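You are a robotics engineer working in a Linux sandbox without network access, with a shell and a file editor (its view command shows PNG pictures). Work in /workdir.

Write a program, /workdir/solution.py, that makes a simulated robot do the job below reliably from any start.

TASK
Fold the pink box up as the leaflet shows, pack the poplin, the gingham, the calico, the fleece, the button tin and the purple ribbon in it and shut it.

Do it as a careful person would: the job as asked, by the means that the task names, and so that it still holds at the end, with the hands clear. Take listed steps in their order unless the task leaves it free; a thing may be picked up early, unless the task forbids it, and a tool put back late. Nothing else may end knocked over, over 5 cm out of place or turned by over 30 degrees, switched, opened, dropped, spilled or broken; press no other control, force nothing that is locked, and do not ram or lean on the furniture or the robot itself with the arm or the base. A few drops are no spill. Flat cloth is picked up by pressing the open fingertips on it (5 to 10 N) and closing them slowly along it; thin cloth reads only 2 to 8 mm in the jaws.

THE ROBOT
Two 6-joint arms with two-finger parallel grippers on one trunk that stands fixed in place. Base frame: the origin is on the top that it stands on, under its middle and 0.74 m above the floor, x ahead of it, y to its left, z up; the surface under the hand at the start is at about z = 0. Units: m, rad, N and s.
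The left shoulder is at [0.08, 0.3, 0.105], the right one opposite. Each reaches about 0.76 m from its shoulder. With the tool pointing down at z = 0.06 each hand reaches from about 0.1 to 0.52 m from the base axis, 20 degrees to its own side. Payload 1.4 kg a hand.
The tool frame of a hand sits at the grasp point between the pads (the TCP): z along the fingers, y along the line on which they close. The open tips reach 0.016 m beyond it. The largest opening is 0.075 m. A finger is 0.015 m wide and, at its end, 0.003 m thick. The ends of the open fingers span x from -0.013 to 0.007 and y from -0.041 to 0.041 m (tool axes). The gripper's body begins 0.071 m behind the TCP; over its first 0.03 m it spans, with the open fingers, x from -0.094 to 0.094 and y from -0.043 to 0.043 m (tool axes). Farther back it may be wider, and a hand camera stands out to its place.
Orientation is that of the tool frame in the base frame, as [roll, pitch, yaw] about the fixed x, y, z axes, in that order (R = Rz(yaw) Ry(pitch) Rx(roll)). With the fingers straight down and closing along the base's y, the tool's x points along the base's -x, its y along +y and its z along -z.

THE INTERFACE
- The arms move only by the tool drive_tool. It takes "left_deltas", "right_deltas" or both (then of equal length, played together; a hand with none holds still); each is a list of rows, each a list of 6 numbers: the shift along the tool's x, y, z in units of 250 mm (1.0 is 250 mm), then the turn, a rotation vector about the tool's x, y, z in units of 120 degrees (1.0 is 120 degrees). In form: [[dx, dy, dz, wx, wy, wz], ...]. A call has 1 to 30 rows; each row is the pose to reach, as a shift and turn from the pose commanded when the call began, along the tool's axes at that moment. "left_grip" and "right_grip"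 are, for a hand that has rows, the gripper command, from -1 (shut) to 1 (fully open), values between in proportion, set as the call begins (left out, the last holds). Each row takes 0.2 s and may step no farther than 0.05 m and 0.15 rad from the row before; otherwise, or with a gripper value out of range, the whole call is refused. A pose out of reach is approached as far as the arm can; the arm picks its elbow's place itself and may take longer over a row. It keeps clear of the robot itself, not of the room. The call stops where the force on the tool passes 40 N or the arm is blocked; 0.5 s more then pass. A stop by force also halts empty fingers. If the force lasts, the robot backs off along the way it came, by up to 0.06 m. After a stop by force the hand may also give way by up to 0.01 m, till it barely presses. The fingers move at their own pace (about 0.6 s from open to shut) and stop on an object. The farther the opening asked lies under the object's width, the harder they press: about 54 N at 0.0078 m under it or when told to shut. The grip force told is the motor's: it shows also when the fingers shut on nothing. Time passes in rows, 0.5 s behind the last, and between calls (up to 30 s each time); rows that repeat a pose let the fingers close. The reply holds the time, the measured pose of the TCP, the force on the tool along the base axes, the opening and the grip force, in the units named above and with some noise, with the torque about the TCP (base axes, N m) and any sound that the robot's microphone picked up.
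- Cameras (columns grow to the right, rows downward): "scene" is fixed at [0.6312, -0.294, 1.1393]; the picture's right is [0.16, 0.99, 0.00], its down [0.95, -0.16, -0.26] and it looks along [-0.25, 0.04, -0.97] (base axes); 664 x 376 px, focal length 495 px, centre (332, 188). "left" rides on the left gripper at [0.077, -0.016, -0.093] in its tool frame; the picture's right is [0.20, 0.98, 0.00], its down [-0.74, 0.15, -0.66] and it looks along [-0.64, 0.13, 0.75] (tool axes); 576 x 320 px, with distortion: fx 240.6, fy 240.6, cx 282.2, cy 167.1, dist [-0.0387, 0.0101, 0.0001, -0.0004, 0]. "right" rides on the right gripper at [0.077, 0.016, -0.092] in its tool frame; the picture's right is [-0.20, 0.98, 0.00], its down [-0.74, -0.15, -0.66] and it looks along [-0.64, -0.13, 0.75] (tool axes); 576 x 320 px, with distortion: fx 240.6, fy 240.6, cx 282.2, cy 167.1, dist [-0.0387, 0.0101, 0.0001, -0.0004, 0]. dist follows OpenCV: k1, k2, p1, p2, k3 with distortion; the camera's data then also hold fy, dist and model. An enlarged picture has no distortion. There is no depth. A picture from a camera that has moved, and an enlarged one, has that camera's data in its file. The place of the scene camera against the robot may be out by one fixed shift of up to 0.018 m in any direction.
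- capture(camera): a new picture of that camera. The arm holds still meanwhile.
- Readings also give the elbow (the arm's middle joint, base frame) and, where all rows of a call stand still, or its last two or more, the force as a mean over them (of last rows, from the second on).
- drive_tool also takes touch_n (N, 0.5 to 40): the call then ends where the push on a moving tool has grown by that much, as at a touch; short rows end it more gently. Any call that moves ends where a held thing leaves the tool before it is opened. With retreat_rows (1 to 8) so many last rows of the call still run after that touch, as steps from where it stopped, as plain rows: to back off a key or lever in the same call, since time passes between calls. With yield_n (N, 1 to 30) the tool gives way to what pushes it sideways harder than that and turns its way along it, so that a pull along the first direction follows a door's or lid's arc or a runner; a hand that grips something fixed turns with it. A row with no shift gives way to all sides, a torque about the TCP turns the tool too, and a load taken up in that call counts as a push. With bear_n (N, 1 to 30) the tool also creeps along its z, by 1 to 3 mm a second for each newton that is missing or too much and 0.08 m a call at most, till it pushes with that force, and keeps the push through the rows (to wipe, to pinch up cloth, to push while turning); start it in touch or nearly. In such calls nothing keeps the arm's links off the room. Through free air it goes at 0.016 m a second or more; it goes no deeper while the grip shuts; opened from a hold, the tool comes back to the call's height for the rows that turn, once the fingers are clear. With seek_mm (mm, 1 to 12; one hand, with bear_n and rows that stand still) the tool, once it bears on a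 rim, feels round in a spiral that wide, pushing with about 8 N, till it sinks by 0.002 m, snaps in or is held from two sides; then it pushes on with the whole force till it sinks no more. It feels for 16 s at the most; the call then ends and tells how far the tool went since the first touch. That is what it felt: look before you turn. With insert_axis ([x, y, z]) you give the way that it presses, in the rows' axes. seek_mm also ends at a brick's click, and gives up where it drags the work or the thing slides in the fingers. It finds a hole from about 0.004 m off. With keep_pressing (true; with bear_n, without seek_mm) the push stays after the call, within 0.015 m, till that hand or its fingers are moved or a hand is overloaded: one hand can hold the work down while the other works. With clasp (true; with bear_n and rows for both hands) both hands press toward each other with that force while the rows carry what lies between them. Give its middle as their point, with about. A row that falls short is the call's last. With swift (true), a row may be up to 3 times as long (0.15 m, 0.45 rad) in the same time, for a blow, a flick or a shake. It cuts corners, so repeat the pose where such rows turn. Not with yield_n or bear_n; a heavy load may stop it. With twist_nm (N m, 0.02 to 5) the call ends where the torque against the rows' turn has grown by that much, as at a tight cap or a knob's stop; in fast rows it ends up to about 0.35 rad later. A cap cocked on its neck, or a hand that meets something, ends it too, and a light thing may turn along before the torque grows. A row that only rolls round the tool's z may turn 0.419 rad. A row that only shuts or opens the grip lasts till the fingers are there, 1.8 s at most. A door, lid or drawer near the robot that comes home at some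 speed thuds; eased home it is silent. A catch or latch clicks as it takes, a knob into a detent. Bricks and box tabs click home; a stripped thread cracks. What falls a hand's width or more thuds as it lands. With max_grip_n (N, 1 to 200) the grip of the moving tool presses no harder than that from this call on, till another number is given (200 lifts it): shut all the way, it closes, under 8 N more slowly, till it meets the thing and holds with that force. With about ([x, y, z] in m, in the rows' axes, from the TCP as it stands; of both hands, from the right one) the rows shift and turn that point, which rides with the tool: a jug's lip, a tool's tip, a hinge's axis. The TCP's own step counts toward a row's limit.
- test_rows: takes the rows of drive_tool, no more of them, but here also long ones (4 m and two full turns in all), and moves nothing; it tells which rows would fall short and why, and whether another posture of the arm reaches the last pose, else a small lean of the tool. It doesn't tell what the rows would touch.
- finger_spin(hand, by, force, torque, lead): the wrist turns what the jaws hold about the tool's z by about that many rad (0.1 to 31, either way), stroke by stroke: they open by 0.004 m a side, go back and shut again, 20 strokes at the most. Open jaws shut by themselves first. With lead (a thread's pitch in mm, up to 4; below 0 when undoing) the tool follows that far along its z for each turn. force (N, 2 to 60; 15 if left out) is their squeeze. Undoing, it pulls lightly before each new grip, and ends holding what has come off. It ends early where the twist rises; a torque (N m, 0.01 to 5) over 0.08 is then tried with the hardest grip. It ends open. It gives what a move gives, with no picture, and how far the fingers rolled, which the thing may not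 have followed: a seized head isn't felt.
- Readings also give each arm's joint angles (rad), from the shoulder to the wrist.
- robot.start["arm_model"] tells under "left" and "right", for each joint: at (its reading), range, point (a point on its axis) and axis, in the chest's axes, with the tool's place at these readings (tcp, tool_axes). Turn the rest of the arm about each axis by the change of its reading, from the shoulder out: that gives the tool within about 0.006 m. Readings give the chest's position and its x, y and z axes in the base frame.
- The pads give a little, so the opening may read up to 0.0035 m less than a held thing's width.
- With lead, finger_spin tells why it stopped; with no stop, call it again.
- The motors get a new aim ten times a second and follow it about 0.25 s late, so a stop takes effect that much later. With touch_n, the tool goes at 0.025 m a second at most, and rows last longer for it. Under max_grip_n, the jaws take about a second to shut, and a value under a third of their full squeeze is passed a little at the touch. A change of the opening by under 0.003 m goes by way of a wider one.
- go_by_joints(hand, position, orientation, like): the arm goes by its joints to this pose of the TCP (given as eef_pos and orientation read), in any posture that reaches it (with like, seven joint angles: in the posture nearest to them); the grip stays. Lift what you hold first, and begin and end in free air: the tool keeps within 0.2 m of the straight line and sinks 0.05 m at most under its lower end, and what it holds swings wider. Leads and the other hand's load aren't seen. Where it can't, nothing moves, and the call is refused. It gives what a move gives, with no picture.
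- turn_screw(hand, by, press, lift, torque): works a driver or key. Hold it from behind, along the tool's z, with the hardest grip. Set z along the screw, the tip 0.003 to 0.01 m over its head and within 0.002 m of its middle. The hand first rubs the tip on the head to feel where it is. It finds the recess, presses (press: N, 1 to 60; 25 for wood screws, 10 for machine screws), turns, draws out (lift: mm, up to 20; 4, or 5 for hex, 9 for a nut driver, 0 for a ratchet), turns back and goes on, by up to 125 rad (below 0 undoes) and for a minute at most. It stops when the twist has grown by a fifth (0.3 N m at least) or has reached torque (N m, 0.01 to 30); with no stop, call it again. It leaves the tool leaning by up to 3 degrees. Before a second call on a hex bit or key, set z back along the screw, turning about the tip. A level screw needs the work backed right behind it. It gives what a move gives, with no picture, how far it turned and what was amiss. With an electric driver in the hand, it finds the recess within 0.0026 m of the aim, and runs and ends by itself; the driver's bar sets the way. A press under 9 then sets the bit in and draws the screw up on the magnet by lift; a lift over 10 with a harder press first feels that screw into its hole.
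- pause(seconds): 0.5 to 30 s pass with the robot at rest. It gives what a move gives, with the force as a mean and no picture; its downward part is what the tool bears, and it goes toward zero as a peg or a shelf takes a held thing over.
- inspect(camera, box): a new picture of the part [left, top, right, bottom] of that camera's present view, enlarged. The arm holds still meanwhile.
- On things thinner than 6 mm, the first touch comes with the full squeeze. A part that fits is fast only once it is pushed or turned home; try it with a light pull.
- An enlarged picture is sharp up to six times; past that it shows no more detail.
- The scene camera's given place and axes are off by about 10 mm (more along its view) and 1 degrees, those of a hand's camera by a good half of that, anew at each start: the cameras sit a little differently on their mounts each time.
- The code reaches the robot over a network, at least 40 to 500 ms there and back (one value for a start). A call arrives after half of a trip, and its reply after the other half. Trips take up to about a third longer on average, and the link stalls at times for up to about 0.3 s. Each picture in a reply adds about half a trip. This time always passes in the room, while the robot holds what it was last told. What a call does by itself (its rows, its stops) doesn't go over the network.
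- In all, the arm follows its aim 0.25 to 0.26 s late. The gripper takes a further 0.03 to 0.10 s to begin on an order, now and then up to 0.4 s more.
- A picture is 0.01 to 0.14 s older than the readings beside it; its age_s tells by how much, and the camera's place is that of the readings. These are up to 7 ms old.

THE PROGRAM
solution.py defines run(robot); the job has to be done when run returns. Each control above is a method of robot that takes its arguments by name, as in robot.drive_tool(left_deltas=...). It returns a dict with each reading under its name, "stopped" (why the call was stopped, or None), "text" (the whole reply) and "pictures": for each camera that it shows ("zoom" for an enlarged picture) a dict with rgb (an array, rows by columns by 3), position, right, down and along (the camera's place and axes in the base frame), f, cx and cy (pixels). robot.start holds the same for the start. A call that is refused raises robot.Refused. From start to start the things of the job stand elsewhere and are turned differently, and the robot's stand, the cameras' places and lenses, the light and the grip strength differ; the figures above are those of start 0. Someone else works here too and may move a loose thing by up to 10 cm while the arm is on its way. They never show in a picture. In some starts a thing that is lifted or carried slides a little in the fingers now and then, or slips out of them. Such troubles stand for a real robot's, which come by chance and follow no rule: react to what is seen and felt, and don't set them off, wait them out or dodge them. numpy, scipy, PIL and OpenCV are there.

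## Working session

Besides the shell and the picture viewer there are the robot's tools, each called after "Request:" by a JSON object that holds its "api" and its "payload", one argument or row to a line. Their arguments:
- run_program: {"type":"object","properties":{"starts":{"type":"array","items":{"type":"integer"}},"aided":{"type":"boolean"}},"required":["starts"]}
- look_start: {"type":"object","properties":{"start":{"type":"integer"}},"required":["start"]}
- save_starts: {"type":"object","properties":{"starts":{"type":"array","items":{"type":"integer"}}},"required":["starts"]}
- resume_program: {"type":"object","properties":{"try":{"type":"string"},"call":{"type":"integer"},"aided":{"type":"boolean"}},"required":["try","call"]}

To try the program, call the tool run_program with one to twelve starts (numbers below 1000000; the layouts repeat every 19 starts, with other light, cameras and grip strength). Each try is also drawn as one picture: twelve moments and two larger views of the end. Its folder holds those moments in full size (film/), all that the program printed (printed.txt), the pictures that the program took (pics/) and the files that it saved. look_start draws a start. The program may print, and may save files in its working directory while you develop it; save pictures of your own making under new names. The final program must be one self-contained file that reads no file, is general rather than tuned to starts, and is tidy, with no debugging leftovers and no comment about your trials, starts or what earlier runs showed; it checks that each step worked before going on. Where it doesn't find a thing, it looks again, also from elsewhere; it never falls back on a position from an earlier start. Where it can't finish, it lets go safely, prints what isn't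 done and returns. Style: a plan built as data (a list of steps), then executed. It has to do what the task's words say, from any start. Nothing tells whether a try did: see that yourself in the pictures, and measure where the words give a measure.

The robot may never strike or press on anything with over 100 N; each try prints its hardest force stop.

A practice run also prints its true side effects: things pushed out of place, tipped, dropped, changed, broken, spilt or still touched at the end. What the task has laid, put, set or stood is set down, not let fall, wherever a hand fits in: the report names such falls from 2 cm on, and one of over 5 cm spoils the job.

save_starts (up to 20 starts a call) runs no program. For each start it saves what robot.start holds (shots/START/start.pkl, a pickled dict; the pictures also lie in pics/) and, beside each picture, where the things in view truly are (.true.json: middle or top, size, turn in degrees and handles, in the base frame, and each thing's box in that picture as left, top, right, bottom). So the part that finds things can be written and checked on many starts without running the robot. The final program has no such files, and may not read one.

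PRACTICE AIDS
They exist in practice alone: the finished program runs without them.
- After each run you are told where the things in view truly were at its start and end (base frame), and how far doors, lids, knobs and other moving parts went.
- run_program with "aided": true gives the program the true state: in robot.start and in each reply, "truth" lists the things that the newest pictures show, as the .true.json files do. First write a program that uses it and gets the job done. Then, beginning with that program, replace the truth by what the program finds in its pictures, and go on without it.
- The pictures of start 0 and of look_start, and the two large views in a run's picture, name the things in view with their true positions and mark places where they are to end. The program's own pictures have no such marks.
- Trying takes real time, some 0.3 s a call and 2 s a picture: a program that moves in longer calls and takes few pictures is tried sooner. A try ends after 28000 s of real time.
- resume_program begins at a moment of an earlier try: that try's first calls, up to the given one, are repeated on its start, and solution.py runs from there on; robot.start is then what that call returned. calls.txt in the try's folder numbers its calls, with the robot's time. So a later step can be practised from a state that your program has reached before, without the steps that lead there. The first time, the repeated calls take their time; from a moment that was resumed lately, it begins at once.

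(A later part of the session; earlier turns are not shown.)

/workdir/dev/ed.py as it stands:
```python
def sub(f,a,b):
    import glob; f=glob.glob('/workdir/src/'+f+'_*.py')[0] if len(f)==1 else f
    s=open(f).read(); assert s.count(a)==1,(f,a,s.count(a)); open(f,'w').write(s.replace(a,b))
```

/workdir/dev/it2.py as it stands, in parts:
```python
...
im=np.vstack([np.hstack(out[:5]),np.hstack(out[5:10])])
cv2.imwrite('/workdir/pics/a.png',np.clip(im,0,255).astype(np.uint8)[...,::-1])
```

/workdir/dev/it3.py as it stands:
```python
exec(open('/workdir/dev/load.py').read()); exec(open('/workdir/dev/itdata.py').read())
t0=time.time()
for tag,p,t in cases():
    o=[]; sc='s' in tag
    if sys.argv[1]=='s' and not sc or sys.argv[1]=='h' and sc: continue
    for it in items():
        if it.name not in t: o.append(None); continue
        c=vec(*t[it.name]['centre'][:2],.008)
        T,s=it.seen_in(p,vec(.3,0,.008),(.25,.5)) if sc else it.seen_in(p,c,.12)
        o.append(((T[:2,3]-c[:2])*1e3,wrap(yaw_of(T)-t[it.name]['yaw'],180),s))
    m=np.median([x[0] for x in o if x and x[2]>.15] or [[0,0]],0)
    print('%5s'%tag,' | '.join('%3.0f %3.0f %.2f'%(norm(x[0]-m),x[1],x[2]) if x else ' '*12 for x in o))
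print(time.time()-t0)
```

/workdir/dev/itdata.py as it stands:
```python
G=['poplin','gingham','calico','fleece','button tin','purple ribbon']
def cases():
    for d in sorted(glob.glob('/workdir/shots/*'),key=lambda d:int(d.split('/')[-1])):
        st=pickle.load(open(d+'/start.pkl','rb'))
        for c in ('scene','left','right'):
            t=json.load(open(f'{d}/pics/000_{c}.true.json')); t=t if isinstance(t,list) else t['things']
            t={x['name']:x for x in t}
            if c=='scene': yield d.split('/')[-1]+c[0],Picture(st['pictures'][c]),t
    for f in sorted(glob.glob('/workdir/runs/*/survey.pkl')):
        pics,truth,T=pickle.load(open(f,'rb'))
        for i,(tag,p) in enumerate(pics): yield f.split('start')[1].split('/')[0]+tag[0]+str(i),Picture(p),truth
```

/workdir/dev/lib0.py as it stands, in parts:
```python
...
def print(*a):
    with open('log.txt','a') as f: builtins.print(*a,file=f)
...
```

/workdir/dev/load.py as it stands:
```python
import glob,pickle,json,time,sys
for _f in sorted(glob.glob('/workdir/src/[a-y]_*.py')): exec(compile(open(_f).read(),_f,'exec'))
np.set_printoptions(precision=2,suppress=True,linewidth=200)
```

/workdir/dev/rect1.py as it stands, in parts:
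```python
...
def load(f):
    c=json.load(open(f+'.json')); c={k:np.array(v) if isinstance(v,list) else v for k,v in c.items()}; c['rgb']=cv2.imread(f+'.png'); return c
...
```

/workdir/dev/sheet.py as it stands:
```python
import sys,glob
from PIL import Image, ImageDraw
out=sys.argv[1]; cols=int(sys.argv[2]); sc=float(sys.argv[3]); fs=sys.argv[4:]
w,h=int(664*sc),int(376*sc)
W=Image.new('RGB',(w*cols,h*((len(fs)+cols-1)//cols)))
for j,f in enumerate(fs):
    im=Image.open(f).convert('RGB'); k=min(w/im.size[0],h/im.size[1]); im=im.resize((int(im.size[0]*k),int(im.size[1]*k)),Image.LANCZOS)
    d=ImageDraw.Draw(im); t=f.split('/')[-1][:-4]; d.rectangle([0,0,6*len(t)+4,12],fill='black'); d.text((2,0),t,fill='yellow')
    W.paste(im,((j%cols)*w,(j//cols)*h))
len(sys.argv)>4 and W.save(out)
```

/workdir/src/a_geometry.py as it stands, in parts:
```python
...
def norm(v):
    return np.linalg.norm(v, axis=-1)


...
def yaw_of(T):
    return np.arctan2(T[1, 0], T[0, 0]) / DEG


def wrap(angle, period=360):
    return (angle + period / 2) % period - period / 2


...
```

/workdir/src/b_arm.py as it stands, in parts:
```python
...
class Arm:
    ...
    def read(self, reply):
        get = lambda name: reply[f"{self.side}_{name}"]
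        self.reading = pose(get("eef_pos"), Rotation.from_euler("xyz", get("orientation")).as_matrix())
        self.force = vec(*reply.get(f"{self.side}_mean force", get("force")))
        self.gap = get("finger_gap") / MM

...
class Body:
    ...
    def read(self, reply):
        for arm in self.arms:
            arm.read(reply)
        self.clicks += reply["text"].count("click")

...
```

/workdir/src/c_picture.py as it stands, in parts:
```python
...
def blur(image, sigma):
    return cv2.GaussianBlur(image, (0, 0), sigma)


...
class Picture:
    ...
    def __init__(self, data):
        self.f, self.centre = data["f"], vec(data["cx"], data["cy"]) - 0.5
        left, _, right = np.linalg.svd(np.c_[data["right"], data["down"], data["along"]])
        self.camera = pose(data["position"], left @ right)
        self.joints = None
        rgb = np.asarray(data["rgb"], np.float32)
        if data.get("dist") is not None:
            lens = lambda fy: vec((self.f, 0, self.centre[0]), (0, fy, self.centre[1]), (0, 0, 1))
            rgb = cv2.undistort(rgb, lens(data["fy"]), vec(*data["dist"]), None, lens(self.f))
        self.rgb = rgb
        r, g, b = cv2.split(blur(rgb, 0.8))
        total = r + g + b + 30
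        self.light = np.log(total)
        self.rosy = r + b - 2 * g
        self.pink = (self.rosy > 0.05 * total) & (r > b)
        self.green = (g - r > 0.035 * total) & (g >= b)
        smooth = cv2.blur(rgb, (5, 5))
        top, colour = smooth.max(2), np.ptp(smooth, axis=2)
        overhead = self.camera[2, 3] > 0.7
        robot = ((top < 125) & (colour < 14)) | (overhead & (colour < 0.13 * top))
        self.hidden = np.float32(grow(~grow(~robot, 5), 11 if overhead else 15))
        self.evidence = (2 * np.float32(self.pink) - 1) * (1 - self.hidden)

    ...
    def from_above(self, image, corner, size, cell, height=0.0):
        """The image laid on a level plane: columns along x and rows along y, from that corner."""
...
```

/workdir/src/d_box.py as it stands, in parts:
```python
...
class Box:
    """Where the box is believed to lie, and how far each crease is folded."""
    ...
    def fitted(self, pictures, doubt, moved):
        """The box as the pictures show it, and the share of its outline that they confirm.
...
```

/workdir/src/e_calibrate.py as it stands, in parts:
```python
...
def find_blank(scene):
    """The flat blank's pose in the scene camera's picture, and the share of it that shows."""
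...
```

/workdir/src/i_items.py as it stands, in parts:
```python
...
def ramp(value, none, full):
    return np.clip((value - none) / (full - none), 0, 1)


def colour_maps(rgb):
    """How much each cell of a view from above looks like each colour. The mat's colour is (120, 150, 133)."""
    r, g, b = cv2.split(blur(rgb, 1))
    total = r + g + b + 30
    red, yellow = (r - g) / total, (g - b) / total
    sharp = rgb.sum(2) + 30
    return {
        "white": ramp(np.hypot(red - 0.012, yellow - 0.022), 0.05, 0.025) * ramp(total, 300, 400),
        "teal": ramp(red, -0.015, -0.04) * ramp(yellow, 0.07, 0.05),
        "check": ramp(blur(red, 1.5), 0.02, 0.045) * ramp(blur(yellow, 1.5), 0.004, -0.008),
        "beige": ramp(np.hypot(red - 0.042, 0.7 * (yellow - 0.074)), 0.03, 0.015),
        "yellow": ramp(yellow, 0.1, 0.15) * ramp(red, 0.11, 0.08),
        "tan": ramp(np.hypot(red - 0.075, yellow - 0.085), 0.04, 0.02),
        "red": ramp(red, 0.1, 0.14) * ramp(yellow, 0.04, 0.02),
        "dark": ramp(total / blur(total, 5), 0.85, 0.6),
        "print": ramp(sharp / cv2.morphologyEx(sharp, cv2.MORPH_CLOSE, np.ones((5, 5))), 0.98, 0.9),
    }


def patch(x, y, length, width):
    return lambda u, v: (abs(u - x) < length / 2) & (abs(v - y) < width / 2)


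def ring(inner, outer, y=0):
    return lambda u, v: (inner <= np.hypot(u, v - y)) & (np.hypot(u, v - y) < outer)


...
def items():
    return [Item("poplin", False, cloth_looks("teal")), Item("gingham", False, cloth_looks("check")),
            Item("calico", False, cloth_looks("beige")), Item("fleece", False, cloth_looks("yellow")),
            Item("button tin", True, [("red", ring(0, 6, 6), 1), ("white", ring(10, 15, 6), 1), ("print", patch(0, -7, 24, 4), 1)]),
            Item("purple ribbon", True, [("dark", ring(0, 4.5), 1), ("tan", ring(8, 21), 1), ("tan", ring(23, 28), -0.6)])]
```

```bash
cd /workdir && cat > dev/it4.py <<'E'
exec(open('/workdir/dev/load.py').read()); exec(open('/workdir/dev/itdata.py').read())
out=[]
for tag,p,t in cases():
    if tag in sys.argv[1:]:
        c=np.mean([t[g]['centre'][:2] for g in G if g in t],0); im=np.ascontiguousarray(p.from_above(p.balanced,c-.15,np.array([200,200]),.0015,.02))
        cv2.putText(im,tag,(2,14),0,.5,(255,0,0)); out.append(im)
out+=[0*out[0]]*(-len(out)%6)
cv2.imwrite('/workdir/pics/a.png',np.clip(np.vstack([np.hstack(out[i:i+6]) for i in range(0,len(out),6)]),0,255).astype(np.uint8)[...,::-1])
E
python3 dev/it4.py 4s 5s 10s 13s 19s 22s 23s 27s 29s 32s 33s 35s; python3 dev/it3.py h
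```

```text
 11l1   4  -3 0.57 |   2   2 0.21 |   4  -4 0.75 |   1  -2 0.87 |  15   0 0.27 |   2  30 0.95
 11l2   9  -3 0.70 |   1   2 0.15 |   2  -4 0.78 |   4  -2 0.23 |   2   0 0.98 |   1  30 0.96
 11l3  59  42 0.27 |   2   2 0.74 |   2  -4 0.76 |   1  -2 0.87 |  17   0 0.16 |   1  30 0.96
 11r4   2  -3 0.87 |  13   2 0.23 |   0  -4 0.79 |   6  -2 0.78 |  11 -60 0.12 |   3  30 0.93
 11r5   4   4 0.60 |   8  -6 0.23 |   1  -4 0.86 |   5  -2 0.83 |   3   0 0.96 |   4  30 0.78
 11r6   0  -3 0.82 |   3   2 0.83 |   3  -4 0.78 |  10  -2 0.25 |   2   0 0.51 |  87  30 0.06
 12l1   4  10 0.35 |   3  -0 0.26 |   2   0 0.83 |   4   3 0.16 |   1   5 0.85 |   3 -40 0.88
 12l2   3   2 0.68 |   3  -0 0.43 |   1   0 0.90 |   3   3 0.73 |   0   5 0.81 |  18 -40 0.06
 12l3  50  10 0.09 |   5  -0 0.75 |   8   0 0.29 |   4   3 0.72 |   3   5 0.88 |   0 -40 0.97
 12r4   2   2 0.73 |   2  -0 0.91 |   5   0 0.78 |   6   3 0.41 |   5   5 0.47 |  61 -40 0.06
 12r5   2   2 0.90 |   2  -0 0.85 |   3   0 0.84 |  14  -4 0.09 |   2   5 0.84 |   2 -40 0.88
 12r6  12  10 0.54 |   2  -0 0.93 |   2   8 0.72 |   3   3 0.61 | 126  20 0.05 |   5 -40 0.95
 17l1  48  -3 0.45 |   5  -6 0.79 |   1  -4 0.81 |   5  -2 0.81 |   2  -0 0.94 |   4 -75 0.29
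 17l2   4  -3 0.83 |  10   2 0.53 |   1  -4 0.87 |   4  -2 0.83 |   2  -0 0.85 |   3 -75 0.58
 17l3   2  -3 0.65 | 151  54 0.14 |   4  -4 0.74 |   8  -2 0.10 |   2  -0 0.85 |   3 -75 0.99
 17r4  56  50 0.33 |   2   2 0.85 |   3   3 0.71 |   0  -2 0.87 |   2  -0 0.89 |  99 -75 0.09
 17r5   2  -3 0.75 |   3   2 0.89 |   3  -4 0.73 |   4  -2 0.31 |   2  -0 0.90 |   2 -75 0.90
 17r6  44  64 0.12 |   4  -6 0.78 |   3  -4 0.79 |   1  -2 0.89 |  40  -0 0.05 |   5 -75 0.99
  6l1   2  -2 0.69 |   2   2 0.90 |   3  -4 0.25 |   3  -2 0.84 |   1  -7 0.56 |   1 -52 0.87
  6l2  55  50 0.31 |   2   2 0.86 |   3   4 0.78 |   2  -2 0.88 |   2   8 0.83 |   2 -52 0.69
  6l3   2  -2 0.84 |   4   2 0.82 |   2   4 0.74 |  20   6 0.05 |   1  -7 0.36 |   5 -52 0.12
  6r4  50  -2 0.50 |   5   2 0.54 |   1   4 0.78 |   6  -2 0.68 |   1  -7 0.57 |   1 -52 0.57
  6r5  44  50 0.25 |   2   2 0.66 |   7   4 0.51 |   4  -2 0.63 |   2  -7 0.53 |   4 -52 0.94
  6r6   7  -2 0.58 |  11  10 0.03 |   1   4 0.60 |   9   6 0.36 |   0  -7 0.49 |   1 -52 0.93
  8l1  12  14 0.15 |   2  -3 0.64 |   3  -2 0.71 |   1   0 0.84 |   2  -5 0.74 |   2  55 0.96
  8l2   3  -0 0.55 |   3  -3 0.06 |   4  -2 0.78 |   0   0 0.82 |  14  10 0.51 |   2  55 0.98
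  8l3  42  82 0.17 |   2  -3 0.91 |   3  -2 0.65 |   2 -14 0.16 |   2  -5 0.53 | 120  55 0.13
  8r4   1  -0 0.87 |   3  -3 0.58 |   2  -2 0.80 |   4   0 0.69 |   3  -5 0.14 |   3  55 0.87
  8r5   3  -0 0.82 |   5  -3 0.03 |   1  -2 0.88 |   5   0 0.81 |   5  -5 0.75 |   4  55 0.92
  8r6   3  -0 0.85 |  15  12 0.16 |   0  -2 0.22 |   7   0 0.51 |  91  -5 0.04 |   2  55 0.89
  9l1   5   5 0.64 |   0   2 0.81 |   6  -4 0.09 |   4  -2 0.85 |   7  53 0.46 |   6 -22 0.58
  9l2  54  50 0.31 |   2   2 0.80 |   5   4 0.62 |   2  -2 0.83 |   8  23 0.70 |   5 -22 0.87
  9l3   7  -2 0.84 |   0   2 0.84 |   2   4 0.34 |  26 -32 0.08 |   9 -37 0.29 |   2 -22 0.75
  9r4  39  50 0.26 |   5   2 0.86 |   8  11 0.09 |   2  -2 0.83 |   6  -7 0.86 |   3 -22 0.98
  9r5   9   5 0.40 |   3   2 0.25 |   3   4 0.31 |   2  -2 0.63 | 142  -7 0.07 |   6 -22 0.43
  9r6  52  -2 0.36 |   8   2 0.66 |   6   4 0.35 |   8  -2 0.75 |   0  -7 0.79 |   3 -22 0.10
11.958518743515015
```

View /workdir/pics/a.png

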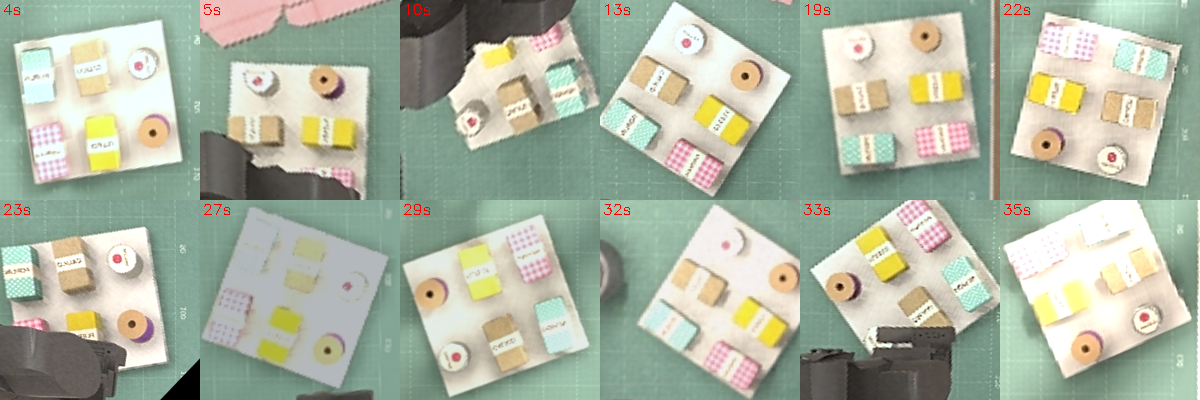

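```bash
cd /workdir && python3 dev/sheet.py pics/a.png 3 0.7 $(for s in 27 35 4; do echo shots/$s/pics/000_scene.png shots/$s/pics/000_left.png shots/$s/pics/000_right.png; done)
```

```text
(no output)
```

View /workdir/pics/a.png

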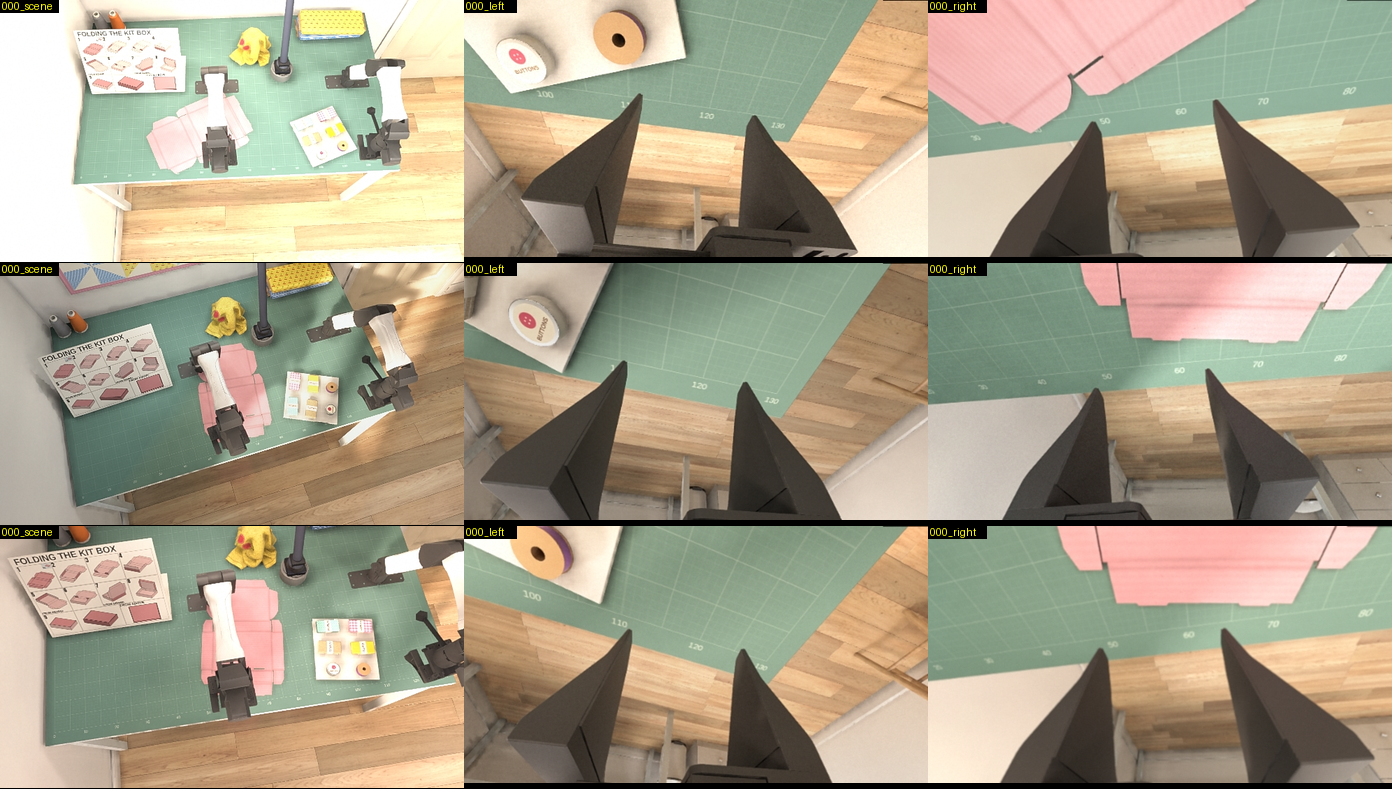

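```bash
cd /workdir && python3 - <<'E'
exec(open('/workdir/dev/ed.py').read())
sub('i','''ramp(red, -0.015, -0.04) * ramp(yellow, 0.07, 0.05),''','''ramp(red, -0.015, -0.04) * ramp(total / cv2.dilate(total, np.ones((35, 35))), 0.62, 0.74),''')
sub('i','''ramp(blur(red, 1.5), 0.02, 0.045) * ramp(blur(yellow, 1.5), 0.004, -0.008),''','''ramp(blur(red - 2 * yellow, 1.5), 0.02, 0.06),''')
sub('i','''ramp(red, 0.1, 0.14) * ramp(yellow, 0.04, 0.02),''','''ramp(red - yellow, 0.03, 0.09),''')
sub('i','''0.05, 0.025) * ramp(total, 300, 400)''','''0.055, 0.03) * ramp(total, 280, 380)''')
E
python3 dev/it3.py s | awk -F'|' '{bad=0; for(i=1;i<=NF;i++){n=split($i,a," "); if(n>=3 && (a[n]<0.5||a[n-2]>9)) bad=1} if(bad) print}'; echo;  python3 dev/it3.py h | awk -F'|' '{bad=0; for(i=1;i<=NF;i++){n=split($i,a," "); if(n>=3 && (a[n]>0.25&&a[n-2]>9)) bad=1} if(bad) print}'; python3 dev/it3.py h | awk '{printf "%s ",$4}'
cat > dev/t3.py <<'E'
exec(open('/workdir/dev/load.py').read()); exec(open('/workdir/dev/itdata.py').read())
for tag,p,t in cases():
    if tag[-1]=='s' and int(tag[:-1])>18:
        T,s=find_blank(p); b,sh=Box(T).fitted([p],{},5); print(tag,'%.2f %.2f %.0f %.0f'%(s,sh,norm(b.T[:2,3]-t['pink box']['centre'][:2])*1e3,wrap(yaw_of(b.T)-t['pink box']['yaw'])),end=' | ')
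E
echo; python3 dev/t3.py
```

```text
   4s   4  -2 0.62 |   0  -4 0.54 |   3  -3 0.30 |   2  -0 0.79 |   4   9 0.46 |   3  84 0.92
   5s              | 269  -8 0.21 |   4   1 0.68 |   2   4 0.70 |  12  43 0.69 |   3 -17 0.73
   8s   4  -0 0.86 |   3  -3 0.80 |   3  -2 0.83 |   0   0 0.54 |  13 -20 0.91 |   5  55 0.73
  10s  11   2 0.82 | 442  30 0.13 |   2   0 0.71 |  18 -12 0.11 |  12  50 0.76 |             
  14s   2  -4 0.23 |   0   2 0.68 |   2  -5 0.39 |   3  -2 0.71 |              |   1 -68 0.75
  15s   2  -2 0.90 |   0   2 0.80 |   0   4 0.81 |   1  -2 0.83 |  11  38 0.52 |   3  23 0.86
  23s   6  -2 0.94 | 495  86 0.15 |   1  -3 0.73 |   4  -0 0.17 |   3   9 0.87 |   2  84 0.91
  24s   5   2 0.51 |   8   0 0.71 |              |   1  -4 0.17 |              |             
  26s 365 -10 0.13 | 528 -43 0.15 |              |   0  -2 0.75 | 570 -60 0.33 |   4  15 0.68
  27s 294 -23 0.25 | 549  57 0.04 | 455 -84 0.18 | 293   0 0.88 | 564  70 0.20 | 583  10 0.08
  29s   1   2 0.74 |   3  -0 0.22 |   1   0 0.86 |   2   3 0.83 |   1   5 0.85 |   3 -85 0.89
  32s   1   2 0.62 |   1  -1 0.83 |   3   0 0.83 |   3   2 0.85 | 363  87 0.28 |   3 -48 0.80
  33s   5   4 0.85 |   4   2 0.86 |   2  -5 0.69 |   0   5 0.71 | 209   7 0.40 |   0 -68 0.82
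  35s 322  67 0.19 |   1   4 0.42 |   2  -2 0.85 |   1   0 0.77 |   3  -5 0.85 |   1  10 0.91
 11s0   1  -3 0.79 |   1   2 0.75 |   2  -4 0.85 |   1  -2 0.88 |   3   0 0.42 |   3  30 0.86
  8s0   4  -0 0.84 |   3  -3 0.82 |   1  -2 0.83 |   1   0 0.60 |  13 -20 0.93 |   6  55 0.79

 11l1   2  -3 0.77 |   4   2 0.21 |   1  -4 0.75 |   2  -2 0.87 |  12   0 0.32 |   2  30 0.95
 11r4   2  -3 0.90 |  13   2 0.37 |   0  -4 0.80 |   6  -2 0.79 |  11 -60 0.23 |   3  30 0.93
 11r6   0  -3 0.92 |   4   2 0.79 |   3  -4 0.78 |  10  -2 0.26 |   2   0 0.70 |  87  30 0.06
 12r6  11   2 0.55 |   3  -0 0.86 |   3   8 0.73 |   2   3 0.61 | 125  20 0.21 |   4 -40 0.95
 17l3   6  -3 0.90 | 150  54 0.28 |   3  -4 0.75 |  11  -2 0.11 |   3  -0 0.87 |   5 -75 0.99
  6l1   1  -2 0.89 |   2   2 0.84 |   2  -4 0.25 |   3  -2 0.84 |  13  53 0.67 |   1 -52 0.87
  8l2   1  -0 0.72 |  10  -3 0.07 |   0  -2 0.78 |   3   0 0.83 |  12  10 0.56 |   4  55 0.98
  9r6  53   5 0.13 |   5   2 0.69 |  10   4 0.37 |   5  -2 0.77 |   4  -7 0.81 |   2 -22 0.10
0.77 0.79 0.07 0.90 0.69 0.92 0.27 0.65 0.05 0.91 0.93 0.55 0.23 0.92 0.90 0.08 0.89 0.06 0.89 0.11 0.91 0.36 0.12 0.78 0.13 0.72 0.10 0.92 0.82 0.91 0.85 0.15 0.89 0.24 0.61 0.13  
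19s 0.67 0.90 15 -0 | 20s 0.58 0.90 21 -1 | 21s 0.67 0.92 35 0 | 22s 0.48 0.75 14 -0 | 23s 0.93 0.91 36 0 | 24s 0.44 0.80 26 -1 | 25s 0.75 0.79 3 0 | 26s 0.73 0.89 46 0 | 27s 0.00 0.54 13 1 | 28s 0.67 0.58 31 -1 | 29s 0.60 0.82 10 0 | 30s 0.57 0.90 26 0 | 31s 0.56 0.85 10 0 | 32s 0.70 0.92 40 0 | 33s 0.85 0.87 28 1 | 34s 0.81 0.71 29 -1 | 35s 0.54 0.85 22 -0 | 36s 0.60 0.88 11 -1 | 37s 0.54 0.74 21 -0 | 
```

```bash
cd /workdir && python3 - <<'E'
exec(open('/workdir/dev/ed.py').read())
sub('i','''("print", patch(0, -7, 24, 4), 1)]),''','''("print", patch(0, -7, 24, 4), 1),
                                      ("print", ring(16, 20), -1)]),''')
sub('c','(self.rosy > 0.05 * total) &','(self.rosy > np.where(r > 248, 0.025, 0.05) * total) &')
E
python3 dev/it3.py h | awk -F'|' '{printf "%s|",$5}'; echo; python3 dev/t3.py; python3 - <<'E'
import cv2
im=cv2.imread('/workdir/shots/27/pics/000_scene.png')[...,::-1]; print(im[205,235],im[190,340],im[200,200],im[200,450])
E
```

```text
  12   0 0.29 |   2   0 0.80 |  17   0 0.20 |  11 -60 0.19 |  11 -45 0.57 |   2   0 0.70 |   1   5 0.87 |   0   5 0.78 |   3   5 0.89 |   6   5 0.44 |   2   5 0.76 | 125  20 0.19 |   3  -0 0.80 |   4  -0 0.88 |   3  -0 0.73 |   1  -0 0.79 |   1  -0 0.80 | 124  15 0.15 |   2  -7 0.60 |   3   8 0.74 |   1  -7 0.46 |   2  -7 0.71 |  10   8 0.55 |   1  -7 0.60 |   2  -5 0.80 |  12  10 0.48 |   0  -5 0.55 |   2  -5 0.18 |   6  -5 0.77 |  72  55 0.22 |   7  53 0.74 |   7  23 0.76 |   9 -37 0.44 |   7  -7 0.80 | 109  68 0.21 |   4   8 0.67 ||
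19s 0.67 0.90 15 -0 | 20s 0.58 0.90 21 -1 | 21s 0.67 0.92 35 0 | 22s 0.50 0.75 14 -0 | 23s 0.93 0.91 36 0 | 24s 0.74 0.80 26 -1 | 25s 0.75 0.79 3 0 | 26s 0.73 0.89 46 0 | 27s 0.16 0.54 13 1 | 28s 0.67 0.58 31 -1 | 29s 0.65 0.83 10 0 | 30s 0.57 0.90 26 0 | 31s 0.56 0.85 10 0 | 32s 0.70 0.92 40 0 | 33s 0.90 0.87 28 1 | 34s 0.81 0.71 29 -1 | 35s 0.54 0.85 22 -0 | 36s 0.60 0.88 11 -1 | 37s 0.54 0.74 21 -0 | [252 222 218] [254 251 248] [161 199 173] [255 255 240]
```

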